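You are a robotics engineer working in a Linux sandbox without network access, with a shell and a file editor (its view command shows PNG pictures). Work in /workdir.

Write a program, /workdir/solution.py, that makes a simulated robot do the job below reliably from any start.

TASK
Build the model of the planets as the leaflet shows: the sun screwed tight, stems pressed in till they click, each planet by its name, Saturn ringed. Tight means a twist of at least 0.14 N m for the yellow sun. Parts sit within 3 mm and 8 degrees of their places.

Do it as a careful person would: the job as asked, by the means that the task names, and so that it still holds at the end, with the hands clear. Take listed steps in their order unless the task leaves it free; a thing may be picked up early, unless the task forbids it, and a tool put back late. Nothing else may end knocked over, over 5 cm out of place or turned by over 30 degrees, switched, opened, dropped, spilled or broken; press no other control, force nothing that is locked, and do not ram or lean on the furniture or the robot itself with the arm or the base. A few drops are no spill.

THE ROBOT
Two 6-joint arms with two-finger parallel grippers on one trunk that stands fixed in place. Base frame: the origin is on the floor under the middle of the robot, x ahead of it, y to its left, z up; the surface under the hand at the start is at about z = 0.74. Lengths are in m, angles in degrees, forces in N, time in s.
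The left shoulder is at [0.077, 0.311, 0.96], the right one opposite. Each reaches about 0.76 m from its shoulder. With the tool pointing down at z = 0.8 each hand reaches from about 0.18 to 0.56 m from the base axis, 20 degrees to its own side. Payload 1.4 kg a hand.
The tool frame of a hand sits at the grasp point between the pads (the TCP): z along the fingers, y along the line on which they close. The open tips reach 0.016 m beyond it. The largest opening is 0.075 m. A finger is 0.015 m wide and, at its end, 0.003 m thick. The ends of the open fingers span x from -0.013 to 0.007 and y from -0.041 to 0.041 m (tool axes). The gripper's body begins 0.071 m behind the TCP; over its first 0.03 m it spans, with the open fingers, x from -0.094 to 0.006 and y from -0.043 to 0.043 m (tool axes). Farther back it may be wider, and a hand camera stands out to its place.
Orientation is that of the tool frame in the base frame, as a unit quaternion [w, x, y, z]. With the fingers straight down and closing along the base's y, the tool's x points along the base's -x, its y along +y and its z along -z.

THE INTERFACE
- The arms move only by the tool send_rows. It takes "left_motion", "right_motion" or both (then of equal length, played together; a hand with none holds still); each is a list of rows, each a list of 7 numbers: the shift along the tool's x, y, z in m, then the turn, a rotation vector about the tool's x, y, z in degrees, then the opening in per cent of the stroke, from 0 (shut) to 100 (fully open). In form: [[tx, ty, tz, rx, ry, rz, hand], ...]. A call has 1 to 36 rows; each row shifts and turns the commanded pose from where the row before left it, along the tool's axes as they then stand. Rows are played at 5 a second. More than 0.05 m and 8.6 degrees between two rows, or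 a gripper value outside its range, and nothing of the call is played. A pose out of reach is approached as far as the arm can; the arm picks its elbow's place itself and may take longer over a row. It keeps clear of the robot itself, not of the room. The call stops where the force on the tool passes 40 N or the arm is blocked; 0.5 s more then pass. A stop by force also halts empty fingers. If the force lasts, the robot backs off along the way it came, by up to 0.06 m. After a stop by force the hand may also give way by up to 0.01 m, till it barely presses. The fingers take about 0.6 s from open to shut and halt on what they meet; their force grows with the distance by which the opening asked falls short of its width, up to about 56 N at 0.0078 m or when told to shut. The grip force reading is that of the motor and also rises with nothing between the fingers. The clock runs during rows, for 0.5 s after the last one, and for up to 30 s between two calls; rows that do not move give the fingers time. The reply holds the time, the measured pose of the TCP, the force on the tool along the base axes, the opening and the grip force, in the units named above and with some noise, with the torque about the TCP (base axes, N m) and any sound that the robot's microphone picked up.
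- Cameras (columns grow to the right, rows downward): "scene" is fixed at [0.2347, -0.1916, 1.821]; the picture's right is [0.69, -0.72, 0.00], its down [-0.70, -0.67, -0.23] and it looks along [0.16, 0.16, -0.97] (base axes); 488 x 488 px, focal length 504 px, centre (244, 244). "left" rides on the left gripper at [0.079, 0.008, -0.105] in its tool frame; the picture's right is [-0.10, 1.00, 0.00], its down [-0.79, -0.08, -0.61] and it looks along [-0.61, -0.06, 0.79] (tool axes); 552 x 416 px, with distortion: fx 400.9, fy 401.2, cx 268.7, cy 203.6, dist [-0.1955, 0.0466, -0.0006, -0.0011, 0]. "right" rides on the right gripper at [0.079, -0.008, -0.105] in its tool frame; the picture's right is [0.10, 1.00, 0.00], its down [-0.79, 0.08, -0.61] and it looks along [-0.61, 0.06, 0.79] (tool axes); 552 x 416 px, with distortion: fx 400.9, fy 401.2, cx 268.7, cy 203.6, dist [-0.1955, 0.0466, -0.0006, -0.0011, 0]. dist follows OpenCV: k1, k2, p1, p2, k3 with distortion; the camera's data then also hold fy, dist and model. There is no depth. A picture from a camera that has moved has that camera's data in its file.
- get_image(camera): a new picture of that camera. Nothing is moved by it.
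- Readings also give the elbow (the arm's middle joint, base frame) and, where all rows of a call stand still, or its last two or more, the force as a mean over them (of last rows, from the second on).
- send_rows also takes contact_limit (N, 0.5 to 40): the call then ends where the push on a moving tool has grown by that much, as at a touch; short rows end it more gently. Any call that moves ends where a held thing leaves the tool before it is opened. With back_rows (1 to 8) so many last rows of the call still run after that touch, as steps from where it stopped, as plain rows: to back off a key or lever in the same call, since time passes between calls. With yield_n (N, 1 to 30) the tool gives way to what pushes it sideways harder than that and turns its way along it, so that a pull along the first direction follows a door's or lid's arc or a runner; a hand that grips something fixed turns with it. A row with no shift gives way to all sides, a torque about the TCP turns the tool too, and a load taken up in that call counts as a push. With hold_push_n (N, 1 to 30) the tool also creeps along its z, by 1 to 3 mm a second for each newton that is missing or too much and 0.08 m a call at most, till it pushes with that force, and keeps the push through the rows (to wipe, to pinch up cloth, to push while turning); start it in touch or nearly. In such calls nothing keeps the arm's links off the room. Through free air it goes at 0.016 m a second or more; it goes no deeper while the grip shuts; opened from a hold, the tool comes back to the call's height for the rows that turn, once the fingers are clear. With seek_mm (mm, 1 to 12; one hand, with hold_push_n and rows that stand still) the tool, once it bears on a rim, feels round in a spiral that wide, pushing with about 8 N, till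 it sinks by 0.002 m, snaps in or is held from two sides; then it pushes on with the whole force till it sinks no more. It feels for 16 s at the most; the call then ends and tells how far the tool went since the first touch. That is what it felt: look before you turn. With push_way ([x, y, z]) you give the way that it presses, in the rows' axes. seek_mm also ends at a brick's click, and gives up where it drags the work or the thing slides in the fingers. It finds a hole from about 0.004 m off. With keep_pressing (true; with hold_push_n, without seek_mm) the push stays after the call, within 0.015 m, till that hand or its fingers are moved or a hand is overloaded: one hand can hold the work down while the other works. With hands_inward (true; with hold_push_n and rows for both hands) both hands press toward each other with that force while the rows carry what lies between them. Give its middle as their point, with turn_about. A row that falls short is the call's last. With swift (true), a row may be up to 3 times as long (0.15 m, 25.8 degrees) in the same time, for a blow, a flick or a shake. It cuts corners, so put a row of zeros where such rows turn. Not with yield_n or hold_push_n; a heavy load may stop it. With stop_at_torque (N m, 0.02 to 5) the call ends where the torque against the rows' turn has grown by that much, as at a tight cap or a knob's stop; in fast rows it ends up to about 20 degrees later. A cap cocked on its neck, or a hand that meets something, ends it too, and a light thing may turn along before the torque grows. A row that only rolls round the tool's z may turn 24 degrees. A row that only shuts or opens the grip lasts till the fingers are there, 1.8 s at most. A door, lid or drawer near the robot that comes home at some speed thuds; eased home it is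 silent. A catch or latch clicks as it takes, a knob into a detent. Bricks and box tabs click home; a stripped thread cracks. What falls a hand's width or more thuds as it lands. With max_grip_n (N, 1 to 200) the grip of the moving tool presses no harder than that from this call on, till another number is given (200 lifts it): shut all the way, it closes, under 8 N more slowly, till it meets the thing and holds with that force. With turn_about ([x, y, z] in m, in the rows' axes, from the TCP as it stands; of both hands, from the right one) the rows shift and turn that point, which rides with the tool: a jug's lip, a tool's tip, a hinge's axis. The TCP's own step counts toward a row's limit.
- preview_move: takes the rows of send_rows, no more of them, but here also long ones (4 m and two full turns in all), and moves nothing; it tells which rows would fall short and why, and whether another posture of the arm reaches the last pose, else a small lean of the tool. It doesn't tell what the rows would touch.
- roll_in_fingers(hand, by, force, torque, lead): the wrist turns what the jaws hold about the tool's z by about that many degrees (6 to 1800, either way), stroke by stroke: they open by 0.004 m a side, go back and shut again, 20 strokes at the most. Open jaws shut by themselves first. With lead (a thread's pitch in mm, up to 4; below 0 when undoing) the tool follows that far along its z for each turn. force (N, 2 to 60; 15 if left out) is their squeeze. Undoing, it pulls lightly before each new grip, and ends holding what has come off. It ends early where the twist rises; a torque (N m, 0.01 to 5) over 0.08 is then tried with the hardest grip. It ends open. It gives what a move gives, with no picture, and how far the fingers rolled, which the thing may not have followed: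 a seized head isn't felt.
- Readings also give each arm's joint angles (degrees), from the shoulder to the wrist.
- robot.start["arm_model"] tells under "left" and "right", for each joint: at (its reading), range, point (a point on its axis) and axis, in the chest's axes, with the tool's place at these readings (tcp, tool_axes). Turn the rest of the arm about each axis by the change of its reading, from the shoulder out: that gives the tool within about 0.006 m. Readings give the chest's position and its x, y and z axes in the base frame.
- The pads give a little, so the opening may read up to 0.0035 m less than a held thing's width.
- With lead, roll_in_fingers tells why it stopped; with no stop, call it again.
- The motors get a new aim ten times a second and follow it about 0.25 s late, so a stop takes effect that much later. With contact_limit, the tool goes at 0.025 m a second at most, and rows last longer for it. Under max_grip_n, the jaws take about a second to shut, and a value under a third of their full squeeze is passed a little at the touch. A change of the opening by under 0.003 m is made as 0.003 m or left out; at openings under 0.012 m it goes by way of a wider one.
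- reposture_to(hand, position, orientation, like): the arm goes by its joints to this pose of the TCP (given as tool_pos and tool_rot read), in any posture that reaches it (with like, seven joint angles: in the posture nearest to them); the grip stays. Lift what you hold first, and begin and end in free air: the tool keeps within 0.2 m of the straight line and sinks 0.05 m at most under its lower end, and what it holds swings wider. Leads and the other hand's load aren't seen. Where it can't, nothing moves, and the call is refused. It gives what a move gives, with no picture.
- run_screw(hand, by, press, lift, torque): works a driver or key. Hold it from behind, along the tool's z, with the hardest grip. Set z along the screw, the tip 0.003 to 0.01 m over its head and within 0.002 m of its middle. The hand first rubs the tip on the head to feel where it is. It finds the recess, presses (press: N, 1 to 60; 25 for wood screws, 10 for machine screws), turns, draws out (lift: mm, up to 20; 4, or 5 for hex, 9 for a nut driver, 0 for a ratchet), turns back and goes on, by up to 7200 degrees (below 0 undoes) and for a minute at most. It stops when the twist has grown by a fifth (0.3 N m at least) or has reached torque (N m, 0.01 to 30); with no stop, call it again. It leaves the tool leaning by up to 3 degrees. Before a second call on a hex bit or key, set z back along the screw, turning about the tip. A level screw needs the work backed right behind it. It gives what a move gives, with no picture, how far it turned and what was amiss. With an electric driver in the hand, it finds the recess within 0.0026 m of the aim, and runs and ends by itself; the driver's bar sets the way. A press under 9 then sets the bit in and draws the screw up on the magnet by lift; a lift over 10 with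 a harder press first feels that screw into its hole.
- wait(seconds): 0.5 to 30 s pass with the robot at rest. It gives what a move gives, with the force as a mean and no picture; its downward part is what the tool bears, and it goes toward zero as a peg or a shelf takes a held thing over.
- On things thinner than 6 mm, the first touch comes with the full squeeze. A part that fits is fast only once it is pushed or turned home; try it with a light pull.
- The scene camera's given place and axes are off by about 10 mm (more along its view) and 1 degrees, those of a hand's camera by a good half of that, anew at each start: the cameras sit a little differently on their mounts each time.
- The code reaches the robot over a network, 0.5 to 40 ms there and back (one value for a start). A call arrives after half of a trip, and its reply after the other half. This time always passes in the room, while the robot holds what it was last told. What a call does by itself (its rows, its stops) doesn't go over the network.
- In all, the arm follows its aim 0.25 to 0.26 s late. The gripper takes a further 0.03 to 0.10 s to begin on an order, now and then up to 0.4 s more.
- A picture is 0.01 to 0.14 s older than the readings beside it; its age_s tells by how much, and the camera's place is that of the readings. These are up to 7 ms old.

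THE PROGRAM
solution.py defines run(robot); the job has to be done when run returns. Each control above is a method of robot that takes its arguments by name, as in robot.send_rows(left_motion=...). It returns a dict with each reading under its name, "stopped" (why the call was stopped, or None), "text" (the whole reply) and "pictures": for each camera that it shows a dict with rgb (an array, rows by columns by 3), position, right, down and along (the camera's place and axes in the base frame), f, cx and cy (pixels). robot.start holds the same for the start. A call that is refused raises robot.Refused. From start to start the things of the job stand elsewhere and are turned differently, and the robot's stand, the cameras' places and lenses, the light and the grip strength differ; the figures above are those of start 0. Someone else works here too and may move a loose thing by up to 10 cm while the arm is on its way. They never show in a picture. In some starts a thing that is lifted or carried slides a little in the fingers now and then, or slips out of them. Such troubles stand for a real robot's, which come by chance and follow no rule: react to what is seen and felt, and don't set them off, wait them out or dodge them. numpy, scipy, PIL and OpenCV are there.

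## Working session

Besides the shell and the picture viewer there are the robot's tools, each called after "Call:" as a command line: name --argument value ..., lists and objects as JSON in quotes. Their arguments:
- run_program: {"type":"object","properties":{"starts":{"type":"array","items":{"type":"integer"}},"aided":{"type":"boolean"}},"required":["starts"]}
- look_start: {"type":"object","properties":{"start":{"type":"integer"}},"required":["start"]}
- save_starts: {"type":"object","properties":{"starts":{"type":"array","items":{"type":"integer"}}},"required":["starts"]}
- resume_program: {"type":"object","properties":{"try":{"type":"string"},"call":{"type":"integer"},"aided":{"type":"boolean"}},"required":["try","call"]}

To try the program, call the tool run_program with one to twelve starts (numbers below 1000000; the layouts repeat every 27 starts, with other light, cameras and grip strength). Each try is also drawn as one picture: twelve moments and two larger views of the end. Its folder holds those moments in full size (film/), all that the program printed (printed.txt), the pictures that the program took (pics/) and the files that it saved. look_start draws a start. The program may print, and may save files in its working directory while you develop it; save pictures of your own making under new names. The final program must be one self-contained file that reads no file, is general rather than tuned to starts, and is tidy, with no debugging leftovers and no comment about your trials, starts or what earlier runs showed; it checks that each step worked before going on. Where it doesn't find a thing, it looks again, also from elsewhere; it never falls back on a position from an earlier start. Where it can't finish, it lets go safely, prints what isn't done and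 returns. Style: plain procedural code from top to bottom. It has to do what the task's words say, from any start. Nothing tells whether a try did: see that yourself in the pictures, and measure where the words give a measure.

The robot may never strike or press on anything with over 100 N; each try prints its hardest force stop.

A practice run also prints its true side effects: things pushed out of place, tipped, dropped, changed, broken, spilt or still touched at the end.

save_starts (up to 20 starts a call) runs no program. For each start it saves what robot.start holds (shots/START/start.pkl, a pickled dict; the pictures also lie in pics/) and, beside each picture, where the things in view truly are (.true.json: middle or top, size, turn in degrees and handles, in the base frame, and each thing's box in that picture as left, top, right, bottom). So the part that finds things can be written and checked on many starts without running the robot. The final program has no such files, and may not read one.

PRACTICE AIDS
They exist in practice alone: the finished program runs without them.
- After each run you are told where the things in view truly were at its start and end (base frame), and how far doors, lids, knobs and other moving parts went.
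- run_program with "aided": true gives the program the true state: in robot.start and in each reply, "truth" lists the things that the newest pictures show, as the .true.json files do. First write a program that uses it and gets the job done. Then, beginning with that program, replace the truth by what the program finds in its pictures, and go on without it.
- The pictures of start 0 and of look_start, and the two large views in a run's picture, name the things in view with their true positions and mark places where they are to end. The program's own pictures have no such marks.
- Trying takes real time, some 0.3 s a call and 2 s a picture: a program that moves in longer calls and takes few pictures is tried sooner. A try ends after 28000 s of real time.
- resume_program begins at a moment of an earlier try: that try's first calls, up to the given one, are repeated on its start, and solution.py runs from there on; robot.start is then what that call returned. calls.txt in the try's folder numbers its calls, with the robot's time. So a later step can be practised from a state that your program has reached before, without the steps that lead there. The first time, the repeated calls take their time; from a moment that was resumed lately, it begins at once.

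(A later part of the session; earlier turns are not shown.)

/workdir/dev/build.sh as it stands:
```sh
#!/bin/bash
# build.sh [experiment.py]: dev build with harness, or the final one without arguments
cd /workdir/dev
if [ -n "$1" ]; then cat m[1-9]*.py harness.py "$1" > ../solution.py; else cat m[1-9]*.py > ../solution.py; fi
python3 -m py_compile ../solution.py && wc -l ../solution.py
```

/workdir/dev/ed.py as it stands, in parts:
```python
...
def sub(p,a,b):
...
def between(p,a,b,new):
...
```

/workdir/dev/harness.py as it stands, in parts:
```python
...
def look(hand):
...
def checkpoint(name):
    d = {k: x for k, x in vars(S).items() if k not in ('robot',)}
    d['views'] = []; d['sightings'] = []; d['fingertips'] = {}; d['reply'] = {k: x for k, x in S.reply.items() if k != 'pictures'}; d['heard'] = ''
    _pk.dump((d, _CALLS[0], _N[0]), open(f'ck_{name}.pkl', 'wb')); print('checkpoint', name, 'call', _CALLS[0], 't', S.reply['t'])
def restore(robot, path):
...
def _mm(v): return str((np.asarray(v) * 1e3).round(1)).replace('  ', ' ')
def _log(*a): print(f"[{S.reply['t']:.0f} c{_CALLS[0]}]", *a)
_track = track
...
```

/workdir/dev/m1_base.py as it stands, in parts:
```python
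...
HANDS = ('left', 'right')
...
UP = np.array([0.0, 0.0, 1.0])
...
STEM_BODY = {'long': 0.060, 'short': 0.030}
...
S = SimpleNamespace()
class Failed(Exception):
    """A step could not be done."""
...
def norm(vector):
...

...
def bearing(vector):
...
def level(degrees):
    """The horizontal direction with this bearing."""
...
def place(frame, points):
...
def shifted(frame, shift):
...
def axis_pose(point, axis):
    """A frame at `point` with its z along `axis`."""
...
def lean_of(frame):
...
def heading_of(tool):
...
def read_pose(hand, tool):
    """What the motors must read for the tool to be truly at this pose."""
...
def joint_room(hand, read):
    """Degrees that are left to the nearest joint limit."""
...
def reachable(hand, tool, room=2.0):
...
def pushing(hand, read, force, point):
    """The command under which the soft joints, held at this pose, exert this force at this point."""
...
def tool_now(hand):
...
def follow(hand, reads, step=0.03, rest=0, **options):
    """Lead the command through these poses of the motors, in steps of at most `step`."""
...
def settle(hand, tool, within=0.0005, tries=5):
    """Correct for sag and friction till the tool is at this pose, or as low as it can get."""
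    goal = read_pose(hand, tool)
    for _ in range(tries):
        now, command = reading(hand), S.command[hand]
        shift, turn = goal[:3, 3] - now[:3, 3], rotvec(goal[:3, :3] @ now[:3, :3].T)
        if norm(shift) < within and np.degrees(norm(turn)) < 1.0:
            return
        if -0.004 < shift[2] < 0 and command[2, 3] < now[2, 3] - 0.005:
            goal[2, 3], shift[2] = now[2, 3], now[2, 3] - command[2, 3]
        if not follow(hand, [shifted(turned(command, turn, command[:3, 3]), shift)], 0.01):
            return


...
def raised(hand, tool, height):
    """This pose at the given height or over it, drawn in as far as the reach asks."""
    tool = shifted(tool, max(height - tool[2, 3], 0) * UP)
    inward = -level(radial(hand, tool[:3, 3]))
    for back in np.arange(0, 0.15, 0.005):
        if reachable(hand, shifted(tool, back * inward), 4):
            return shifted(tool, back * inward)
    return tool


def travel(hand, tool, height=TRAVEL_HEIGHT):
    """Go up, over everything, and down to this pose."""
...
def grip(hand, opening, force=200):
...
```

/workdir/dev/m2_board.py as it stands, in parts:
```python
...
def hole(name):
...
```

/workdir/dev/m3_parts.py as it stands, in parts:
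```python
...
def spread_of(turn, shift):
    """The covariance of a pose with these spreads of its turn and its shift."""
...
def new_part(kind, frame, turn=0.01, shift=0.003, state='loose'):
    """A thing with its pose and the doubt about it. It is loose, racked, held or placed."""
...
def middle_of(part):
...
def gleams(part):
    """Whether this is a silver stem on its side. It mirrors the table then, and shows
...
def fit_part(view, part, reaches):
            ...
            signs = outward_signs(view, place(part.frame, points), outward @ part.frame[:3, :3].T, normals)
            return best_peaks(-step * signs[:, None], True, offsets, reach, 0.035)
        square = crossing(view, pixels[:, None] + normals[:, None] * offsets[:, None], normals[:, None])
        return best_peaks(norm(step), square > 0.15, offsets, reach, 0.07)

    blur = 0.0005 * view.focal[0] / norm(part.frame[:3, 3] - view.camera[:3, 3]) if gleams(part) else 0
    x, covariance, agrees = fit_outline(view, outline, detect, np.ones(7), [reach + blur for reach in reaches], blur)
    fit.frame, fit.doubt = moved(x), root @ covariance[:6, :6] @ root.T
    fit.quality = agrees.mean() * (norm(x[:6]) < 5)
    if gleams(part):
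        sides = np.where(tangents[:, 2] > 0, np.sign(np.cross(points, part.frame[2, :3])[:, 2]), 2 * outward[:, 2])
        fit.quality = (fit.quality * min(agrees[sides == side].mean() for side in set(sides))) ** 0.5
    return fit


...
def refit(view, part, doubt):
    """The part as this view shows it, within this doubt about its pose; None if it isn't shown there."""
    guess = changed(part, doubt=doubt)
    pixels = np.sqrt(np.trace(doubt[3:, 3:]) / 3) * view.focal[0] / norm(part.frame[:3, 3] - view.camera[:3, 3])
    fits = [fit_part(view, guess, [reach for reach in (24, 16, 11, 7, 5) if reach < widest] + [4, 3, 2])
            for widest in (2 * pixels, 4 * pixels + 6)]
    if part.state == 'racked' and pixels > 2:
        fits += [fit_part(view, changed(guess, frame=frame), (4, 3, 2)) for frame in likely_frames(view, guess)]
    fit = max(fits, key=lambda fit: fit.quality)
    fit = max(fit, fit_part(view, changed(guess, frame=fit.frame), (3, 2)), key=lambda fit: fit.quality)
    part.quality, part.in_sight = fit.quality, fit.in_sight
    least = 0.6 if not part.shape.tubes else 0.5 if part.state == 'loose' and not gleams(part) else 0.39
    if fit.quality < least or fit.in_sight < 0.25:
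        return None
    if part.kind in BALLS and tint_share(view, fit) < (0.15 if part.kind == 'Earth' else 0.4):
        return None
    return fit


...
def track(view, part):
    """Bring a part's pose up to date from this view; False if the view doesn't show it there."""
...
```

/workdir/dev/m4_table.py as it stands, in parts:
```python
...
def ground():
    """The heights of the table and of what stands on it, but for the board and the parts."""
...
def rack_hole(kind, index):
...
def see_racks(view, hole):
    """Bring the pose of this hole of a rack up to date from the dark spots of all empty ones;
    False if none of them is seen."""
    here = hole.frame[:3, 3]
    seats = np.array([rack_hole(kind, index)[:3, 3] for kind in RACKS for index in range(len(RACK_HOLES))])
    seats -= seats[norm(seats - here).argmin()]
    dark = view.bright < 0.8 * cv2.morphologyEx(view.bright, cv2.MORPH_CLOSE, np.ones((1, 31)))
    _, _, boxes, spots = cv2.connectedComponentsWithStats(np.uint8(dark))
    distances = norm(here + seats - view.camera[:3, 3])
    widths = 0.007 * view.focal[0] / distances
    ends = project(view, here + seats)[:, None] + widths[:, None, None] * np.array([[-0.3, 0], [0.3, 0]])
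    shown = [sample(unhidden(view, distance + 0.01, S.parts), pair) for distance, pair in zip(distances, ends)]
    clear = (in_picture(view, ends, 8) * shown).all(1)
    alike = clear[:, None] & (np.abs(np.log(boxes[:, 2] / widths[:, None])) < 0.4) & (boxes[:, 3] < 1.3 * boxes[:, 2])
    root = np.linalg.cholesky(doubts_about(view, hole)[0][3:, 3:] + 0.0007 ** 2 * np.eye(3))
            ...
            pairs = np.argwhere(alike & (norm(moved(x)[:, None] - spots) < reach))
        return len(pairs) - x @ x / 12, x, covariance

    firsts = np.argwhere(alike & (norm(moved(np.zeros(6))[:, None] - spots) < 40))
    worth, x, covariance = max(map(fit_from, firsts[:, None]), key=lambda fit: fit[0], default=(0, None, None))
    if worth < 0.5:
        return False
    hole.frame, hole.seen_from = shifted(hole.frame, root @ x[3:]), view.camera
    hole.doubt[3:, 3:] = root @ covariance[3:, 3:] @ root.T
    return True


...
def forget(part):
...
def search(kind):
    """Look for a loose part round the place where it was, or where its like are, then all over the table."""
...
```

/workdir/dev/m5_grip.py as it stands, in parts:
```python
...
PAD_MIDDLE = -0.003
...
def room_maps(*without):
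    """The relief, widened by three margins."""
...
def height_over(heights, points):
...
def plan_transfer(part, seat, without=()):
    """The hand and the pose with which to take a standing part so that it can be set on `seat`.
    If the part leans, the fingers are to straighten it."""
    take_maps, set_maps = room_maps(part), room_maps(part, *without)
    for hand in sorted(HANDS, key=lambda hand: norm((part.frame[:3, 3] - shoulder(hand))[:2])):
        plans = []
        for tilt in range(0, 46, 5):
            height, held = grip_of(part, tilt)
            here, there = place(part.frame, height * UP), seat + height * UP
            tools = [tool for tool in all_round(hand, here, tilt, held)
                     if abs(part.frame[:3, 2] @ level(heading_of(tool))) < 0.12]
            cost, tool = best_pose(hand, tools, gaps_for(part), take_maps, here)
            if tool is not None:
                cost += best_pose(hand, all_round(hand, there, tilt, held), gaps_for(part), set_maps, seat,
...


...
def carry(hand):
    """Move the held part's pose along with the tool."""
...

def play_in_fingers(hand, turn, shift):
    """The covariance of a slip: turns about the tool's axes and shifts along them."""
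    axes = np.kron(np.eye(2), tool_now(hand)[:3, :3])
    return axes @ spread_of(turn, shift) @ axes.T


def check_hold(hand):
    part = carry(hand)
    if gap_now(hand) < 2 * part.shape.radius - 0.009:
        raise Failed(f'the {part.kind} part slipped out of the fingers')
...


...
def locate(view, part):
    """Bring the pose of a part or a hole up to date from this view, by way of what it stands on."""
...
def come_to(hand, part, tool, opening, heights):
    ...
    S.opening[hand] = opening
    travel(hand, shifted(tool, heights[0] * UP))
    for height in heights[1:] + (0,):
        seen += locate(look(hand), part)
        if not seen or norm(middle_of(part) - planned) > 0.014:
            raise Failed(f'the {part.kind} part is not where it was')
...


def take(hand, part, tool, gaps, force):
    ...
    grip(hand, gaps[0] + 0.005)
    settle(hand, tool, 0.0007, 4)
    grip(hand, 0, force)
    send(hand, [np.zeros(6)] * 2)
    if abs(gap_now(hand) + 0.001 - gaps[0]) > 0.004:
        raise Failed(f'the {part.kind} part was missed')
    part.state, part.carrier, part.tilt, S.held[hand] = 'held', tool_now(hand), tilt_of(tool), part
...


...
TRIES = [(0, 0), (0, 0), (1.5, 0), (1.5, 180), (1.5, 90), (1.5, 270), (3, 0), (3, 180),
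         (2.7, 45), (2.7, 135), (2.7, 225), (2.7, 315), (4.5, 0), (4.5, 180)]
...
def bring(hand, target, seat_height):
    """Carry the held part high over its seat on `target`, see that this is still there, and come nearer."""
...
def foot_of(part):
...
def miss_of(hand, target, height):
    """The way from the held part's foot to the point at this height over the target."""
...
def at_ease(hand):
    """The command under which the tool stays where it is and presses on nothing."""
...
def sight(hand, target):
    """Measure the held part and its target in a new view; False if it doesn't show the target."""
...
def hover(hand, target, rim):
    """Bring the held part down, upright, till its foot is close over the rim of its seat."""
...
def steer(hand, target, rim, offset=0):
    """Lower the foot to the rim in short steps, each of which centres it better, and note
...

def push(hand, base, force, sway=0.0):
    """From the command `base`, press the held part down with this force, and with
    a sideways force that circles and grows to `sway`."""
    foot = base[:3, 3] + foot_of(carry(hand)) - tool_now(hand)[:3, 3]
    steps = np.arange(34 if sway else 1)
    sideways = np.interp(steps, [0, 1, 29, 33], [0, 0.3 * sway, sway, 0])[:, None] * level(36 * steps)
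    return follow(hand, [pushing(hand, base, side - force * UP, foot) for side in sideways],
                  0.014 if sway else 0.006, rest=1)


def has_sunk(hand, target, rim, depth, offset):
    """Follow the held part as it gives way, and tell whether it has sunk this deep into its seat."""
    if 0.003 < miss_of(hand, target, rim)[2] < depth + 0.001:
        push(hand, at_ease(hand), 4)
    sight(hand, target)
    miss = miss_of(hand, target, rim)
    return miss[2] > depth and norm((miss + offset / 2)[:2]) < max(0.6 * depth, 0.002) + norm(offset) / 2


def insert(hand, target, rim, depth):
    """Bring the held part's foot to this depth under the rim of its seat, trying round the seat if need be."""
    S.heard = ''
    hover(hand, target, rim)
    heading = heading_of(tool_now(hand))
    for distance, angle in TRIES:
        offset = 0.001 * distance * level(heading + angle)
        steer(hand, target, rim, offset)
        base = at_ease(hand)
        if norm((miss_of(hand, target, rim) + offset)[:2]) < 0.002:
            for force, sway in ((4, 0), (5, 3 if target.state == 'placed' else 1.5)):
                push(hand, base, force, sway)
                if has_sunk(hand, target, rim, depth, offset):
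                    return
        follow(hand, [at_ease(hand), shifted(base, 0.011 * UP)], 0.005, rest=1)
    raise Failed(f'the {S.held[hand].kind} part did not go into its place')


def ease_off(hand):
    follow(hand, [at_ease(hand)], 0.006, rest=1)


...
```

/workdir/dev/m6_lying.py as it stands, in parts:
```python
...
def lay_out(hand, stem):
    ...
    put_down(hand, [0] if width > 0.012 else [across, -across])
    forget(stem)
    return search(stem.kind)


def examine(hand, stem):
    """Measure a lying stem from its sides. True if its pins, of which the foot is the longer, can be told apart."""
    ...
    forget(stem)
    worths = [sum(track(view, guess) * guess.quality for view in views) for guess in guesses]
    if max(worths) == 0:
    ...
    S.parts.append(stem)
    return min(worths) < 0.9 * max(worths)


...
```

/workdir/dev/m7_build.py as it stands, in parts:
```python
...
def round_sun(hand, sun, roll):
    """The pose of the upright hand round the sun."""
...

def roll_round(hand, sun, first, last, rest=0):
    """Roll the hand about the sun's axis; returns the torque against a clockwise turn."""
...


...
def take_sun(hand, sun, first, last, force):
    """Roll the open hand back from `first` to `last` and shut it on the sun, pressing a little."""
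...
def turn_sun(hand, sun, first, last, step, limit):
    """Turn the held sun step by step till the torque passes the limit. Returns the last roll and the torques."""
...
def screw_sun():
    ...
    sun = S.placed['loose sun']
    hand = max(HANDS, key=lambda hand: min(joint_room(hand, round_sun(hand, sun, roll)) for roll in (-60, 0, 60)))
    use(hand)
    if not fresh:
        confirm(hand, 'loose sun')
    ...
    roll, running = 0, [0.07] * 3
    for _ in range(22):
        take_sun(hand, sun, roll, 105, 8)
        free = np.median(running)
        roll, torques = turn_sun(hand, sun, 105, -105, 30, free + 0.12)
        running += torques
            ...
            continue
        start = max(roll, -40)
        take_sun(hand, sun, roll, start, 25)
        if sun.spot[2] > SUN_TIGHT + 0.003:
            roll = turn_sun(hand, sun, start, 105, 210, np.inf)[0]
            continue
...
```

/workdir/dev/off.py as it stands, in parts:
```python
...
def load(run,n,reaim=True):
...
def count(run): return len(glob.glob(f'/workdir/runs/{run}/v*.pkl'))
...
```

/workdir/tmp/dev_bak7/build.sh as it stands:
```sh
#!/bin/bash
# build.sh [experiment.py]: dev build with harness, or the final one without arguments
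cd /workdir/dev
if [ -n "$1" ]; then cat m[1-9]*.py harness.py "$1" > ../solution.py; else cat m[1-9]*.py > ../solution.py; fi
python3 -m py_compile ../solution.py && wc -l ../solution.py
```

```bash
cd /workdir/dev; cat m6_drag.py; grep -h -E "DRAG|DONE (bring|screw)" ../runs/043_start120/log.txt | cut -c1-120
```

```text
# ------------------------------------------------- drawing the board into reach

TRAIL = 0.31


def board_points(posts, yaws, points):
    """Where these points of the board lie for each place of its post and each yaw."""
    along, across = level(yaws)[..., None, :2], level(yaws + 90)[..., None, :2]
    return posts[..., None, :] + (points[:, :1] - POST[0]) * along + points[:, 1:2] * across


def awkwardness(posts, yaws):
    """How badly the holes and the post lie for the two hands."""
    spots = board_points(posts, yaws, np.array(list(HOLES.values()) + [POST[:2]]))
    left, right = [norm(spots - shoulder(hand)[:2]) for hand in HANDS]
    excess = np.concatenate([left[..., :-1] - 0.51, right[..., :-1] - 0.52, 2 * (right[..., :-1] - 0.59),
                             3 * (left[..., -1:] - 0.53), 3 * (np.minimum(left, right)[..., -1:] - 0.455),
                             2 * (0.285 - spots[..., :-1, 0]), 2 * (0.24 - spots[..., -1:, 0]),
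                             0.24 - left, 0.24 - right], -1)
    return 100 * norm(np.maximum(excess, 0))


def trailing_turn(strokes, yaws):
    """By how many degrees the board turns when its post is moved by this much."""
    return -np.degrees((strokes[..., :2] * level(yaws + 90)[..., :2]).sum(-1) / TRAIL)


def plan_drag(price):
    """The first stroke of the best way for the post, behind which the board trails;
    None where no way is worth this price a stroke."""
    heights = ground()
    for part in S.parts:
        if part.state != 'placed':
            heights[cells_of(place(part.frame, part.shape.skin))] = CLUTTER_TOP
    free = np.float32(ndimage.distance_transform_edt(heights < TABLE + 0.002) * CELL)
    sides = np.linspace(-1, 1, 19)
    edge = BOARD_HALF * np.vstack([np.c_[sides, side + 0 * sides] for side in (-1, 1)]
                                  + [np.c_[side + 0 * sides, sides][2:-2:2] for side in (-1, 1)])
    strokes = np.vstack([length * level(np.arange(0, 360, 22.5)) for length in (0.045, 0.09)])
    posts, yaws = place(S.board, POST)[None, :2], np.array([bearing(S.board[:3, 0])])
    start_room = free[cells_of(board_points(posts, yaws, edge))].min()
    best, plan = awkwardness(posts, yaws)[0] - 1, None
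    costs, firsts, visited = np.zeros(1), np.arange(len(strokes))[None], [-1]
    for _ in range(8):
        steps = np.tile(strokes[:, :2] / 3, (len(posts), 1))
        posts, yaws, costs = [np.repeat(column, len(strokes), 0) for column in (posts, yaws, costs + price)]
        for _ in range(3):
            posts, yaws = posts + steps, yaws + trailing_turn(steps, yaws)
            room = free[cells_of(board_points(posts, yaws, edge))].min(1)
            costs += 60 * np.maximum(min(start_room + 0.005, 0.02) - room, 0) + 20 * (room < min(start_room, 0.006))
        costs += 20 * (posts[:, 0] < 0.235) + 20 * (norm(np.abs(posts) - shoulder('left')[:2]) > 0.6)
        totals, firsts = costs + awkwardness(posts, yaws), firsts.ravel()
        if totals.min() < best:
            best, plan = totals.min(), strokes[firsts[totals.argmin()]]
        order = np.argsort(costs)
        cells, index = np.unique((np.round(np.c_[posts / 0.025, yaws / 7]) @ [1e6, 1e3, 1])[order], return_index=True)
        kept = order[index][~np.isin(cells, visited) & (costs[order[index]] + price < best)]
        kept, visited = kept[np.argsort(totals[kept])[:1200]], np.r_[visited, cells]
        if not len(kept):
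            break
        posts, yaws, costs, firsts = posts[kept], yaws[kept], costs[kept], np.repeat(firsts[kept], len(strokes))
    return plan


def trailing(stroke):
    """The motions of the board, one after the other, while its post is moved by this stroke."""
    post, yaw, turn = place(S.board, POST), bearing(S.board[:3, 0]), 0
    count = 1 + int(norm(stroke) / 0.008)
    for step in range(1, count + 1):
        turn += trailing_turn(stroke / count, yaw + turn)
        yield shifted(turned(np.eye(4), np.radians(turn) * UP, post), stroke * step / count)


def drag_post(stroke):
    """Take the post, or the sun that is screwed to it, and move it by this stroke."""
    post, motions = S.placed['post'], list(trailing(stroke))
    handle, height, ahead, gaps = ((S.placed['sun'], 0, 0.004, (0.054, 0.072)) if 'sun' in S.placed
                                   else (post, 0.019, 0.011, (0.014, 0.04)))
    point, held, maps = place(handle.frame, height * UP), [PAD_MIDDLE, 0, ahead], room_maps(post, handle)
    plans = []
    for hand in HANDS:
        for tilt in range(0, 56, 5):
            tools = [tool for tool in all_round(hand, point, tilt, held)[6:-6]
                     if joint_room(hand, shifted(motions[-1] @ tool, 0.2 * stroke)) > 5
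                     and clearances(motions[-1] @ tool, gaps[:1], maps)[0] > 0]
            cost, tool = best_pose(hand, tools, gaps, maps, point)
            plans.append((cost + 8 * (hand != S.hand), hand, tool))
    _, hand, tool = min(plans, key=lambda plan: plan[0])
    if tool is None:
        raise Failed('the board lies out of reach')
    use(hand)
    come_to(hand, handle, tool, gaps[1], (0.04, 0.015))
    grip(hand, 0)
    start = tool_now(hand)
    free = follow_on(hand, [read_pose(hand, motion @ start) for motion in [np.eye(4)] + motions])
    for _ in range(2):
        lag = (motions[-1] @ start - tool_now(hand))[:3, 3]
        free = free and nudge(hand, np.clip(lag, -0.02, 0.02), 0.008)
    relax(hand)
    set_board(flattened(tool_now(hand) @ inverse(start) @ S.board), None)
    grip(hand, gaps[1])
    rise(hand, 0.04)
    S.opening[hand] = STROKE
    chart(find_board(hand))


def bring_board_near():
    """Draw the board to where the hands reach its holes well. The sun, if it served as
    the handle, is then to be tightened again."""
    for count in range(15):
        stroke = None if 'loose sun' in S.placed else plan_drag(0.7 + 0.3 * max(count - 7, 0) + 6 * ('sun' in S.placed))
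        if stroke is None:
            break
        drag_post(stroke)
    if count and 'sun' in S.placed:
        S.placed['loose sun'] = S.placed.pop('sun')
[186 c101] DRAG [ -0. -45.] got [ -3.2 -42.4] turn plan -7.8 got -7.8 awk 38.6
[211 c122] DRAG [-83.1 -34.4] got [-82.5 -41.4] turn plan -13.2 got -14.2 awk 13.9
[211 c122] DONE bring_board_near 49 s, wall 220
[728 c454] DONE screw_sun 517 s, wall 728
```

```bash
cd /workdir/dev; cat > /tmp/e.py <<'EOF'
exec(open('/workdir/dev/ed.py').read())
p='/workdir/dev/m1_base.py'
sub(p,'''        if -0.004 < shift[2] < 0 and command[2, 3] < now[2, 3] - 0.005:
''','''        shift[2] = max(shift[2], -0.005)
        if shift[2] < 0 and command[2, 3] < now[2, 3] - (0.005 if shift[2] > -0.004 else 0.012):
''')
sub(p,'''        if reachable(hand, shifted(tool, back * inward), 4):
            return shifted(tool, back * inward)''','''        if reachable(hand, shifted(tool, (back - 0.005) * inward), 4):
            return shifted(tool, back * inward)''')
p='/workdir/dev/m3_parts.py'
sub(p,"""0.5 if part.state == 'loose' and not gleams(part) else 0.39""","""0.48 if part.state in ('loose', 'racked') and not gleams(part) else 0.39""")
p='/workdir/dev/m4_table.py'
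sub(p,'''    """Bring the pose of this hole of a rack up to date from the dark spots of all empty ones;
    False if none of them is seen."""''','''    """Bring the places of this hole and of its tray up to date from the dark spots of all empty holes;
    False if none of them is seen."""''')
sub(p,'''    seats -= seats[norm(seats - here).argmin()]
''','''    nearest = seats[norm(seats - here).argmin()]
    seats = seats - nearest
''')
sub(p,'''    hole.doubt[3:, 3:] = root @ covariance[3:, 3:] @ root.T
''','''    hole.doubt[3:, 3:] = root @ covariance[3:, 3:] @ root.T
    S.tray = shifted(S.tray, (hole.frame[:3, 3] - nearest) * [1, 1, 0])
''')
p='/workdir/dev/m5_grip.py'
sub(p,'''    take_maps, set_maps = room_maps(part), room_maps(part, *without)
''','''    take_maps, set_maps = room_maps(part), room_maps(part, *without)
    if part.state == 'loose':
        too_low = -height_over(ground(), place(part.frame, part.shape.skin))
        part.frame = shifted(part.frame, np.clip(too_low, 0, 0.005) * UP)
''')
between(p,'def play_in_fingers','def check_hold','''def play_in_fingers(hand, turn, shift):
    """The covariance of a slip: turns about the tool's axes through the pads, and shifts along them."""
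    tool = tool_now(hand)
    axes = np.kron(np.eye(2), tool[:3, :3])
    axes[3:, :3] = np.cross(tool[:3, :3].T, S.held[hand].frame[:3, 3] - place(tool, [PAD_MIDDLE, 0, 0.009])).T
    return axes @ spread_of(turn, shift) @ axes.T


''')
sub(p,'''    travel(hand, shifted(tool, heights[0] * UP))
    for height in heights[1:] + (0,):
        seen += locate(look(hand), part)
        if not seen or norm(middle_of(part) - planned) > 0.014:''','''    travel(hand, raised(hand, tool, tool[2, 3] + heights[0]))
    for height in heights[1:] + (0,):
        seen += locate(look(hand), part)
        if not (seen or height and part.in_sight < 0.4) or norm(middle_of(part) - planned) > 0.014:''')
sub(p,'''    settle(hand, tool, 0.0007, 4)
    grip(hand, 0, force)
''','''    settle(hand, tool, 0.0007, 4)
    if tool_now(hand)[2, 3] > tool[2, 3] + 0.006:
        raise Failed(f'the fingers did not get down to the {part.kind} part')
    grip(hand, 0, force)
''')
between(p,'def push(','def ease_off','''def push(hand, base, force, sway=0.0):
    """From the command `base`, press the held part down with this force, and with
    a sideways force `sway` that goes once round."""
    foot = base[:3, 3] + foot_of(carry(hand)) - tool_now(hand)[:3, 3]
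    steps = np.arange(15 if sway else 1)
    sideways = np.interp(steps, [0, 2, 12, 14], [0, sway, sway, 0])[:, None] * level(36 * steps)
    return follow(hand, [pushing(hand, base, side - force * UP, foot) for side in sideways],
                  0.014 if sway else 0.006, rest=1)


def poke(hand, target, rim, depth):
    """Press the foot on the rim, and sway it ever harder till it gives way; then follow it down.
    A long stem would turn in the fingers, and the tray would slide, under the hardest sway."""
    base, start = at_ease(hand), miss_of(hand, target, rim)
    gentle = S.held[hand].kind == 'long' or target.kind == 'rack hole'
    for sway in (0, 1, 1.8) if gentle else (0, 1.2, 2.1, 3):
        push(hand, base, 5 if sway else 4, sway)
        miss = miss_of(hand, target, rim)
        if miss[2] > min(depth, 0.004) or norm((miss - start)[:2]) > 0.004:
            break
    for force, sway in ((4, 0), (6, 0), (6, 1)):
        if 0.003 < miss_of(hand, target, rim)[2] < depth + 0.001:
            push(hand, at_ease(hand), force, sway)


def has_sunk(hand, target, rim, depth, offset):
    """Whether a new view shows the foot this deep in its seat, which it may have drawn along."""
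    way = miss_of(hand, target, rim) * [1, 1, 0]
    target.doubt[3:, 3:] += np.outer(way, way)
    sight(hand, target)
    miss = miss_of(hand, target, rim)
    return miss[2] > depth and norm((miss + offset / 2)[:2]) < max(0.6 * depth, 0.002) + norm(offset) / 2


def insert(hand, target, rim, depth):
    """Bring the held part's foot to this depth under the rim of its seat, trying round the seat if need be."""
    S.heard = ''
    for distance, angle in TRIES:
        if S.held[hand].kind in STEM_BODY and lean_of(carry(hand).frame) > 9:
            bring(hand, target, 0)
        hover(hand, target, rim)
        offset = 0.001 * distance * level(heading_of(tool_now(hand)) + angle)
        steer(hand, target, rim, offset)
        base = at_ease(hand)
        if norm((miss_of(hand, target, rim) + offset)[:2]) < 0.002:
            poke(hand, target, rim, depth)
            if has_sunk(hand, target, rim, depth, offset):
                return
        follow(hand, [at_ease(hand), shifted(base, 0.011 * UP)], 0.005, rest=1)
    raise Failed(f'the {S.held[hand].kind} part did not go into its place')


''')
p='/workdir/dev/m6_lying.py'
sub(p,'''    forget(stem)
    worths =''','''    forget(stem)
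    corner = new_part('rack hole', rack_hole(stem.kind, 0), 0.01, 0.003)
    for view in views:
        see_racks(view, corner)
    worths =''')
p='/workdir/dev/m7_build.py'
sub(p,'''def roll_round(''','''def widest_roll(hand, sun):
    """How far to either side this hand can roll round the sun, and the room that its joints then have."""
    for roll in range(105, 29, -15):
        room = min(joint_room(hand, read_pose(hand, round_sun(hand, sun, side))) for side in (-roll, 0, roll))
        if room > 8:
            break
    return roll, room


def roll_round(''')
sub(p,'''    hand = max(HANDS, key=lambda hand: min(joint_room(hand, round_sun(hand, sun, roll)) for roll in (-60, 0, 60)))
''','''    hand = max(HANDS, key=lambda hand: min(joint_room(hand, round_sun(hand, sun, roll)) for roll in (-60, 0, 60)))
    wide = widest_roll(hand, sun)
''')
between(p,'def widest_roll','def roll_round','''def widest_roll(hand, sun):
    """How far to either side this hand can roll round the sun."""
    return max((roll for roll in range(45, 106, 15)
                if all(reachable(hand, round_sun(hand, sun, side), 7) for side in (-roll, roll))), default=30)


''')
sub(p,'''    for _ in range(22):
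        take_sun(hand, sun, roll, 105, 8)
        free = np.median(running)
        roll, torques = turn_sun(hand, sun, 105, -105, 30, free + 0.12)''','''    for _ in range(2400 // wide):
        take_sun(hand, sun, roll, wide, 8)
        free = np.median(running)
        roll, torques = turn_sun(hand, sun, wide, -wide, 30, free + 0.12)''')
sub(p,'start = max(roll, -40)','start = max(roll, 55 - wide)')
sub(p,'turn_sun(hand, sun, start, 105, 210, np.inf)','turn_sun(hand, sun, start, wide, 2 * wide, np.inf)')
p='/workdir/dev/harness.py'
sub(p,'''def _log(*a): print(f"[{S.reply['t']:.0f} c{_CALLS[0]}]", *a)''','''_LF = open('log.txt', 'w', buffering=1)
def _log(*a): print(f"[{S.reply['t']:.0f} c{_CALLS[0]}]", *a, file=_LF)''')
sub(p,"""print('checkpoint', name, 'call', _CALLS[0], 't', S.reply['t'])""","""print('checkpoint', name, 'call', _CALLS[0], 't', S.reply['t'], file=_LF)""")
EOF
python3 /tmp/e.py; cat ed.py; sed -n '/^def pin/,/^def fingertip(/p' m2_board.py; df -h /workdir | tail -1; du -sh ../runs; grep -n "def check_hold\|def ease_off\|def roll_round" m*.py
```

```text
import os; os.chdir('/workdir/dev')
def sub(p,a,b):
    s=open(p).read(); assert s.count(a)==1,(p,a,s.count(a)); open(p,'w').write(s.replace(a,b))
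def between(p,a,b,new):
    s=open(p).read(); i=s.index(a); j=s.index(b,i); open(p,'w').write(s[:i]+new+s[j:])
def pin(part, spot):
    """Note that this part stands on the board at this spot of the board's frame."""
    part.state, part.spot, part.seen_from = 'placed', spot, S.board_seen_from
    part.frame, part.doubt = axis_pose(place(S.board, spot), UP), spread_of(0.004, 0.0005)
    return part


def set_board(board, camera):
    """Note the board's pose as this camera saw it, and with it that of all that is built on it."""
    S.board, S.board_seen_from = board, camera
    for part in S.parts:
        if part.state == 'placed':
            pin(part, part.spot)


def see_board(view):
    """Bring the board's pose up to date from this view; False if it doesn't show it."""
    board = track_board(view, flattened(S.board), np.array([0.006, 0.006, 0.01, 0.003, 0.003, 0.002]))
    if board is None:
        board = search_board(view)
    if board is not None:
        set_board(board, view.camera)
    return board is not None


def views_of(hand, target, shots):
    """Views of a place from those headings, tilts and distances that are in reach."""
    lowest = max([0.865] + [part.frame[2, 3] + part.shape.top + 0.04 for part in S.parts if part.state != 'held'])
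    lowest += 0.06 * (S.held[hand] is not None)
    for roll, tilt, distance in shots:
        heading = radial(hand, target) + roll
        for closer, steeper in product(np.arange(0, 0.2, 0.02), (0, 10, 20, 28)):
            tool = viewpoint(target - closer * level(heading - roll), heading, tilt - steeper, distance)
            tool = shifted(tool, max(lowest - tool[2, 3], 0) * UP)
            if reachable(hand, tool, 4) and place(tool, [0.089, 0, -0.119])[0] > 0.17:
                travel(hand, tool, min(tool[2, 3], max(lowest, TRAVEL_HEIGHT)))
                yield look(hand)
                break


def find_board(hand):
    """Look over the board again, from farther off and from several places if need be."""
    here = S.board[:3, 3]
    for target in [here] + [here + 0.12 * level(angle) for angle in (0, 90, 270, 180)]:
        for view in views_of(hand, target, [(0, 0, 0.3), (40, 5, 0.32)]):
            if see_board(view):
                return view
    raise Failed('the board was not found')


# ---------------------------------------------------------------- calibration

def fingertip(view, side):
/dev/vda        252G   11G   71G  14% /
9.3G	../runs
m5_grip.py:131:def check_hold(hand):
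m5_grip.py:358:def ease_off(hand):
m7_build.py:97:def roll_round(hand, sun, first, last, rest=0):
```

```bash
cd /workdir/dev; python3 - <<'EOF'
exec(open('/workdir/dev/ed.py').read())
sub('m5_grip.py','''    way = miss_of(hand, target, rim) * [1, 1, 0]
    target.doubt[3:, 3:] += np.outer(way, way)
''','''    if target.kind == 'rack hole':
        way = miss_of(hand, target, rim) * [1, 1, 0]
        target.doubt[3:, 3:] += np.outer(way, way)
''')
sub('m5_grip.py','in its seat, which it may have drawn along."""','in its seat. It may have drawn the light tray along."""')
EOF
grep -h -E "long/loose" ../runs/043_start120/log.txt | awk '{print $1,$3,$5,$6,$7,$8,$9,$10}' | awk '{k=$1; a[k]=a[k]" "$2":"$4} END{for(k in a) print k,a[k]}' | sort | head -20; grep -E "FAILED|TOOK" ../runs/043_start120/log.txt | cut -c1-110 | sed -n 5,30p
```

```text
[1598  v319:q0.41 v320:q0.37 v321:q0.30 v322:q0.21 v323:q0.26 v319:q0.38 v320:q0.35 v321:q0.39 v322:q0.26 v323:q0.36
[1641  v326:q0.57 v327:q0.50 v328:q0.54 v329:q0.59 v330:q0.51 v326:q0.80 v327:q0.78 v328:q0.74 v329:q0.85 v330:q0.73
[1650  v331:q0.53
[1652  v332:q0.49
[1812  v358:q0.62 v359:q0.88 v360:q0.76 v361:q0.76 v362:q0.81 v358:q0.67 v359:q0.79 v360:q0.73 v361:q0.79 v362:q0.73
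[1821  v363:q0.53
[1824  v364:q0.47
[1867  v366:q0.67 v367:q0.74 v368:q0.64 v366:q0.73 v367:q0.76 v368:q0.77
[1875  v369:q0.74
[1878  v370:q0.78
[1917  v372:q0.68 v373:q0.78 v374:q0.71 v372:q0.74 v373:q0.82 v374:q0.81
[1923  v375:q0.79
[1924  v376:q0.91
[802 c519] TOOK long left tilt15 room54
[1092 c811] FAILED the long part did not go into its place insert<insert<set_stem<traced<persist
[1341 c1046] FAILED the long part is not where it was come_to<take<take<fetch<set_stem
[1481 c1122] TOOK long left tilt15 room47
[1532 c1170] TOOK long left tilt15 room38
[1598 c1216] FAILED the loose stem is not where it was examine<take_lying<stand_up<fetch<set_stem
[1662 c1253] FAILED the long part was missed take<take<lay_out<take_lying<stand_up
[1836 c1346] TOOK long left tilt0 room53
[1889 c1379] TOOK long left tilt0 room40
[1934 c1411] TOOK long left tilt0 room37
[1949 c1421] FAILED the loose stem could not be taken take_lying<stand_up<fetch<set_stem<traced
```

```bash
cd /workdir/dev; python3 - <<'EOF'
exec(open('/workdir/dev/ed.py').read())
sub('m3_parts.py','''    fit.quality = agrees.mean() * (norm(x[:6]) < 5)
''','''    fit.quality = agrees.mean() * (norm(x[:6]) < 5)
    pins = norm(points[:, :2]) < 0.0031
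    fit.pin_quality = agrees[pins].sum() / max(pins.sum(), 1)
''')
EOF
cat > en.py <<'EOF'
exec(open('/workdir/dev/off.py').read())
for run in sys.argv[1:]:
    groups=[];last=-9
    for n in range(1,count(run)+1):
        d=pickle.load(open(f'/workdir/runs/{run}/v{n:03d}.pkl','rb'))
        if 'examine' in d['who']:
            if n!=last+1: groups.append([])
            groups[-1].append(n); last=n
    for g in groups:
        d=pickle.load(open(f'/workdir/runs/{run}/v{g[0]:03d}.pkl','rb')); vars(S).update(d['extra']); S.board=d['board']
        stem=min([p for p in S.parts if p.kind in STEM_BODY and p.state=='loose'],key=lambda p:norm(middle_of(p)-d['tool'][:3,3]))
        views=[load(run,n,False) for n in g]; S.parts=[p for p in S.parts if p is not stem]
        middle, axis = middle_of(stem), stem.frame[:3, 2]; out=[]
        for way in (axis,-axis):
            p=new_part(stem.kind, axis_pose(middle - STEM_BODY[stem.kind] / 2 * way, way), 0.05, 0.003)
            q=sum(track(v,p)*p.quality for v in views)
            fs=[refit(v,p,spread_of(0.02,0.001)) for v in views]
            out.append((q,sum(f.quality for f in fs if f),sum(f.pin_quality for f in fs if f)))
        o=np.array(out)/len(views)
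        print(run[9:],g[0],len(g),stem.kind,o.T.round(2).tolist(),'ratios',(o[0]/np.maximum(o[1],1e-3)).round(2),round(bearing(axis)))
EOF
python3 en.py $(cd ../runs; ls -d 043_*)
```

```text
113 221 5 short [[0.55, 0.31], [0.55, 0.29], [0.58, 0.27]] ratios [1.79 1.86 2.16] 1
113 230 5 short [[0.53, 0.55], [0.23, 0.52], [0.17, 0.54]] ratios [0.95 0.44 0.32] -179
113 238 3 short [[0.85, 0.56], [0.86, 0.53], [1.0, 0.66]] ratios [1.52 1.62 1.52] -96
113 346 6 short [[0.78, 0.51], [0.78, 0.25], [0.99, 0.37]] ratios [1.51 3.15 2.72] 25
113 355 3 short [[0.84, 0.56], [0.81, 0.54], [1.0, 0.65]] ratios [1.5  1.49 1.55] -96
113 394 3 short [[0.29, 0.27], [0.34, 0.13], [0.45, 0.14]] ratios [1.09 2.59 3.2 ] 108
113 400 3 short [[0.0, 0.0], [0.0, 0.0], [0.0, 0.0]] ratios [0. 0. 0.] 84
118 233 3 long [[0.74, 0.82], [0.74, 0.82], [0.15, 0.68]] ratios [0.9  0.9  0.22] 70
118 295 4 short [[0.68, 0.48], [0.74, 0.32], [1.0, 0.42]] ratios [1.43 2.31 2.35] -4
118 403 6 short [[0.47, 0.77], [0.28, 0.79], [0.37, 1.0]] ratios [0.61 0.36 0.37] -156
118 412 3 short [[0.84, 0.41], [0.84, 0.39], [0.99, 0.57]] ratios [2.07 2.15 1.72] 88
118 456 4 short [[0.78, 0.62], [0.79, 0.46], [0.91, 0.55]] ratios [1.26 1.72 1.65] -17
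118 463 3 short [[0.8, 0.6], [0.8, 0.53], [0.98, 0.75]] ratios [1.33 1.5  1.31] -91
120 319 5 long [[0.0, 0.0], [0.0, 0.0], [0.0, 0.0]] ratios [0. 0. 0.] -170
120 326 5 long [[0.54, 0.78], [0.33, 0.76], [0.17, 0.39]] ratios [0.69 0.44 0.44] -167
120 358 5 long [[0.76, 0.74], [0.84, 0.82], [0.71, 0.48]] ratios [1.03 1.02 1.46] -166
120 366 3 long [[0.68, 0.75], [0.69, 0.76], [0.26, 0.53]] ratios [0.91 0.9  0.49] -64
120 372 3 long [[0.72, 0.79], [0.71, 0.78], [0.32, 0.66]] ratios [0.92 0.91 0.48] -63
124 174 4 short [[0.69, 0.52], [0.69, 0.56], [0.83, 0.75]] ratios [1.33 1.23 1.1 ] -18
124 181 3 short [[0.81, 0.61], [0.81, 0.61], [1.0, 0.71]] ratios [1.33 1.33 1.41] -75
128 167 3 short [[0.78, 0.6], [0.77, 0.56], [0.92, 0.88]] ratios [1.3  1.38 1.05] 101
128 174 3 short [[0.83, 0.56], [0.84, 0.51], [0.97, 0.6]] ratios [1.48 1.66 1.62] 96
134 154 3 short [[0.65, 0.71], [0.62, 0.8], [0.76, 0.96]] ratios [0.91 0.78 0.8 ] 129
134 160 3 short [[0.88, 0.59], [0.89, 0.62], [1.0, 0.76]] ratios [1.5  1.42 1.32] -92
```

```bash
cd /workdir/dev; python3 - <<'EOF'
exec(open('/workdir/dev/ed.py').read())
p='m6_lying.py'
sub(p,'''def examine(hand, stem):''','''def likelihood(views, stem):
    """Fit a lying stem to these views, and tell how well they show it, above all its pins."""
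    for view in views:
        track(view, stem)
    fits = [refit(view, stem, spread_of(0.02, 0.001)) for view in views]
    return sum(fit.quality * fit.pin_quality for fit in fits if fit)


def examine(hand, stem):''')
sub(p,'''[sum(track(view, guess) * guess.quality for view in views) for guess in guesses]''','''[likelihood(views, guess) for guess in guesses]''')
sub(p,'0.9 * max(worths)','0.75 * max(worths)')
EOF
cd ../runs; grep -l -i -E "slipped|leaves the|left the (tool|fing|hand)|no longer" 0[234]*/printed.txt 0[234]*/calls.txt | head; grep -h -o -E "stop: [^N].{0,90}" 0[34]*/printed.txt | sed 's/[0-9]\+/N/g' | sort | uniq -c | sort -rn | head; python3 - <<'EOF'
import re,glob
for f in sorted(glob.glob('/workdir/runs/04[03]*/printed.txt')+glob.glob('/workdir/runs/03[89]*/printed.txt')):
    out=[];n=0
    for l in open(f):
        if 'TOOK' in l: n=0
        if 'push' in l: n=99
        m=re.search(r'^\[(\d+) .*? (\w+)/held q(\S+) s\S+ d\[(.*?)\]',l)
        if m:
            n+=1; d=[float(x) for x in m[4].split()]
            if max(map(abs,d))>1.6 and n<99: out.append(f"{m[1]}:{m[2]}#{n}{d}")
    print(f.split('/')[3],' '.join(out)[:420])
EOF
```

```text
040_start41/printed.txt
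040_start47/printed.txt
      4 stop: stopped in row N (left hand): the held thing left the tool; the commanded pose is now the m
      1 stop: stopped in row N (left hand): the force on the tool passed its limit at N N (the readings 
038_start3 
039_start3 1470:short#1[1.0, 0.3, -2.6] 1647:Saturn#1[-0.1, 0.2, -1.7] 1964:Earth#1[-0.5, 0.2, -2.0] 2170:Jupiter#1[-0.8, 0.1, -1.7]
040_start41 1621:long#2[1.9, 0.3, -2.9]
040_start47 1184:long#1[-0.0, -2.1, 0.1] 1230:long#1[-0.4, -2.1, -0.5] 1279:long#1[0.1, -2.2, -0.7] 1328:long#1[-0.7, -2.4, -1.4] 1422:short#1[-0.4, -1.9, -0.3] 1471:short#1[0.2, -2.0, 0.3] 2032:short#1[0.9, -2.2, 1.1] 2587:short#1[-1.7, -2.1, 0.1] 2640:short#1[-0.7, -1.8, -1.0]
040_start59 600:long#1[-1.8, -0.4, -0.1]
040_start60 1237:short#2[-1.7, -0.2, -3.2] 1330:Mars#1[-0.4, 0.5, 1.9] 1384:Saturn#1[-0.1, 0.4, -1.9]
043_start113 
043_start118 
043_start120 807:long#2[-1.9, 1.1, 6.7] 810:long#3[-2.1, -0.0, -1.6] 812:long#4[-1.0, -0.1, 2.4] 1487:long#2[-1.1, -0.3, 4.0] 1532:long#1[-0.2, -0.4, -2.2]
043_start124 1009:short#1[-0.4, -0.1, -2.3] 1169:short#1[-0.6, -0.2, 1.9]
043_start128 764:long#1[-0.6, -0.3, 2.1] 1287:Saturn#1[-0.3, 0.3, -1.9] 1332:Neptune#1[-0.3, 0.2, -1.7] 1456:Mercury#1[-1.0, 0.5, 4.1]
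043_start134 1443:Earth#2[2.0, 0.5, -2.5] 1445:Earth#3[1.5, -0.1, -2.2]
```

```bash
cd /workdir/runs; for r in 040_start41 040_start47; do grep -B3 "held thing left" $r/printed.txt | grep -v nudge | cut -c1-130; done | head -24; cd ../dev; cat xlib.py xlog.py xfull.py > /tmp/x.py; ./build.sh /tmp/x.py
```

```text
[210 c126] v47 post/placed ok q0.73 s1.00 at[242.8 114.9 761.5] d[-0.3 -1.1 0.4] lean0.8 intool[ 6.3 -2.5 68.7]
[212 c128] v48 post/placed ok q0.76 s1.00 at[241.6 114.8 761.8] d[ 0.7 -0.8 -0.4] lean0.9 intool[ 1.8 -0.6 44.2]
[217 c133] l {'max_grip_n': 25} stop: None F [-1.7, 2.1, 0.0] gap 0.0138 tool [238.7 119.3 792.2] tilt9.6 cmd-read [ 2.5 -1.6 1.4]
[222 c137] l {} stop: stopped in row 2 (left hand): the held thing left the tool; the commanded pose is now the measured one F [2.
--
[374 c222] v78 post/placed ok q0.73 s1.00 at[266.7 138.8 761.4] d[-0.2 -0.7 0.3] lean0.7 intool[ 9. -1.3 67.6]
[376 c225] v79 post/placed ok q0.74 s1.00 at[266.1 138.1 761.3] d[ 0.1 -0.9 0. ] lean0.8 intool[ 4.9 -0.1 43.5]
[380 c228] l {'max_grip_n': 25} stop: None F [0.9, 0.1, 1.5] gap 0.0138 tool [260.7 142. 789.2] tilt14.9 cmd-read [-0.2 1.3 -0.8] 
[388 c232] l {} stop: stopped in row 1 (left hand): the held thing left the tool; the commanded pose is now the measured one F [0.
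[857 c503] v134 sun/placed ok q0.94 s1.00 at[296.3  3.3 817.9] d[-0.6 -0.4 -0.3] lean0.0 intool[10.1 -2.1 45.3]
[859 c506] v135 sun/placed ok q0.92 s1.00 at[296.4  2.9 818.1] d[-0.4 -0.1 -0.1] lean0.0 intool[ 0.2 -0. 17.5]
[864 c511] l {'max_grip_n': 25} stop: None F [-1.0, 1.6, -0.4] gap 0.0518 tool [295.2  5.9 820.9] tilt14.9 cmd-read [-1.1 -3.3 4.4
[870 c513] l {} stop: stopped in row 5 (left hand): the held thing left the tool; the commanded pose is now the measured one F [-0
--
[1534 c1052] v267 short/loose ok q0.80 s1.00 at[395.8 350.7 749.1] d[ 0.2 -1.  0.3] lean90.7 intool[-10.1 -18.1 60.4]
[1537 c1056] v268 short/loose ok q0.75 s1.00 at[395.9 351. 749.2] d[-0.1 0.3 -0.1] lean90.5 intool[-11.5 -14.  27.2]
[1541 c1061] l {'max_grip_n': 200} stop: None F [-3.3, -0.5, 12.0] gap 0.0529 tool [382.2 364.3 761.7] tilt-0.2 cmd-read [ -0.1 -3
[1547 c1066] l {'max_grip_n': 20} stop: stopped in row 1 (left hand): the held thing left the tool; the commanded pose is now the 
2513 ../solution.py
```

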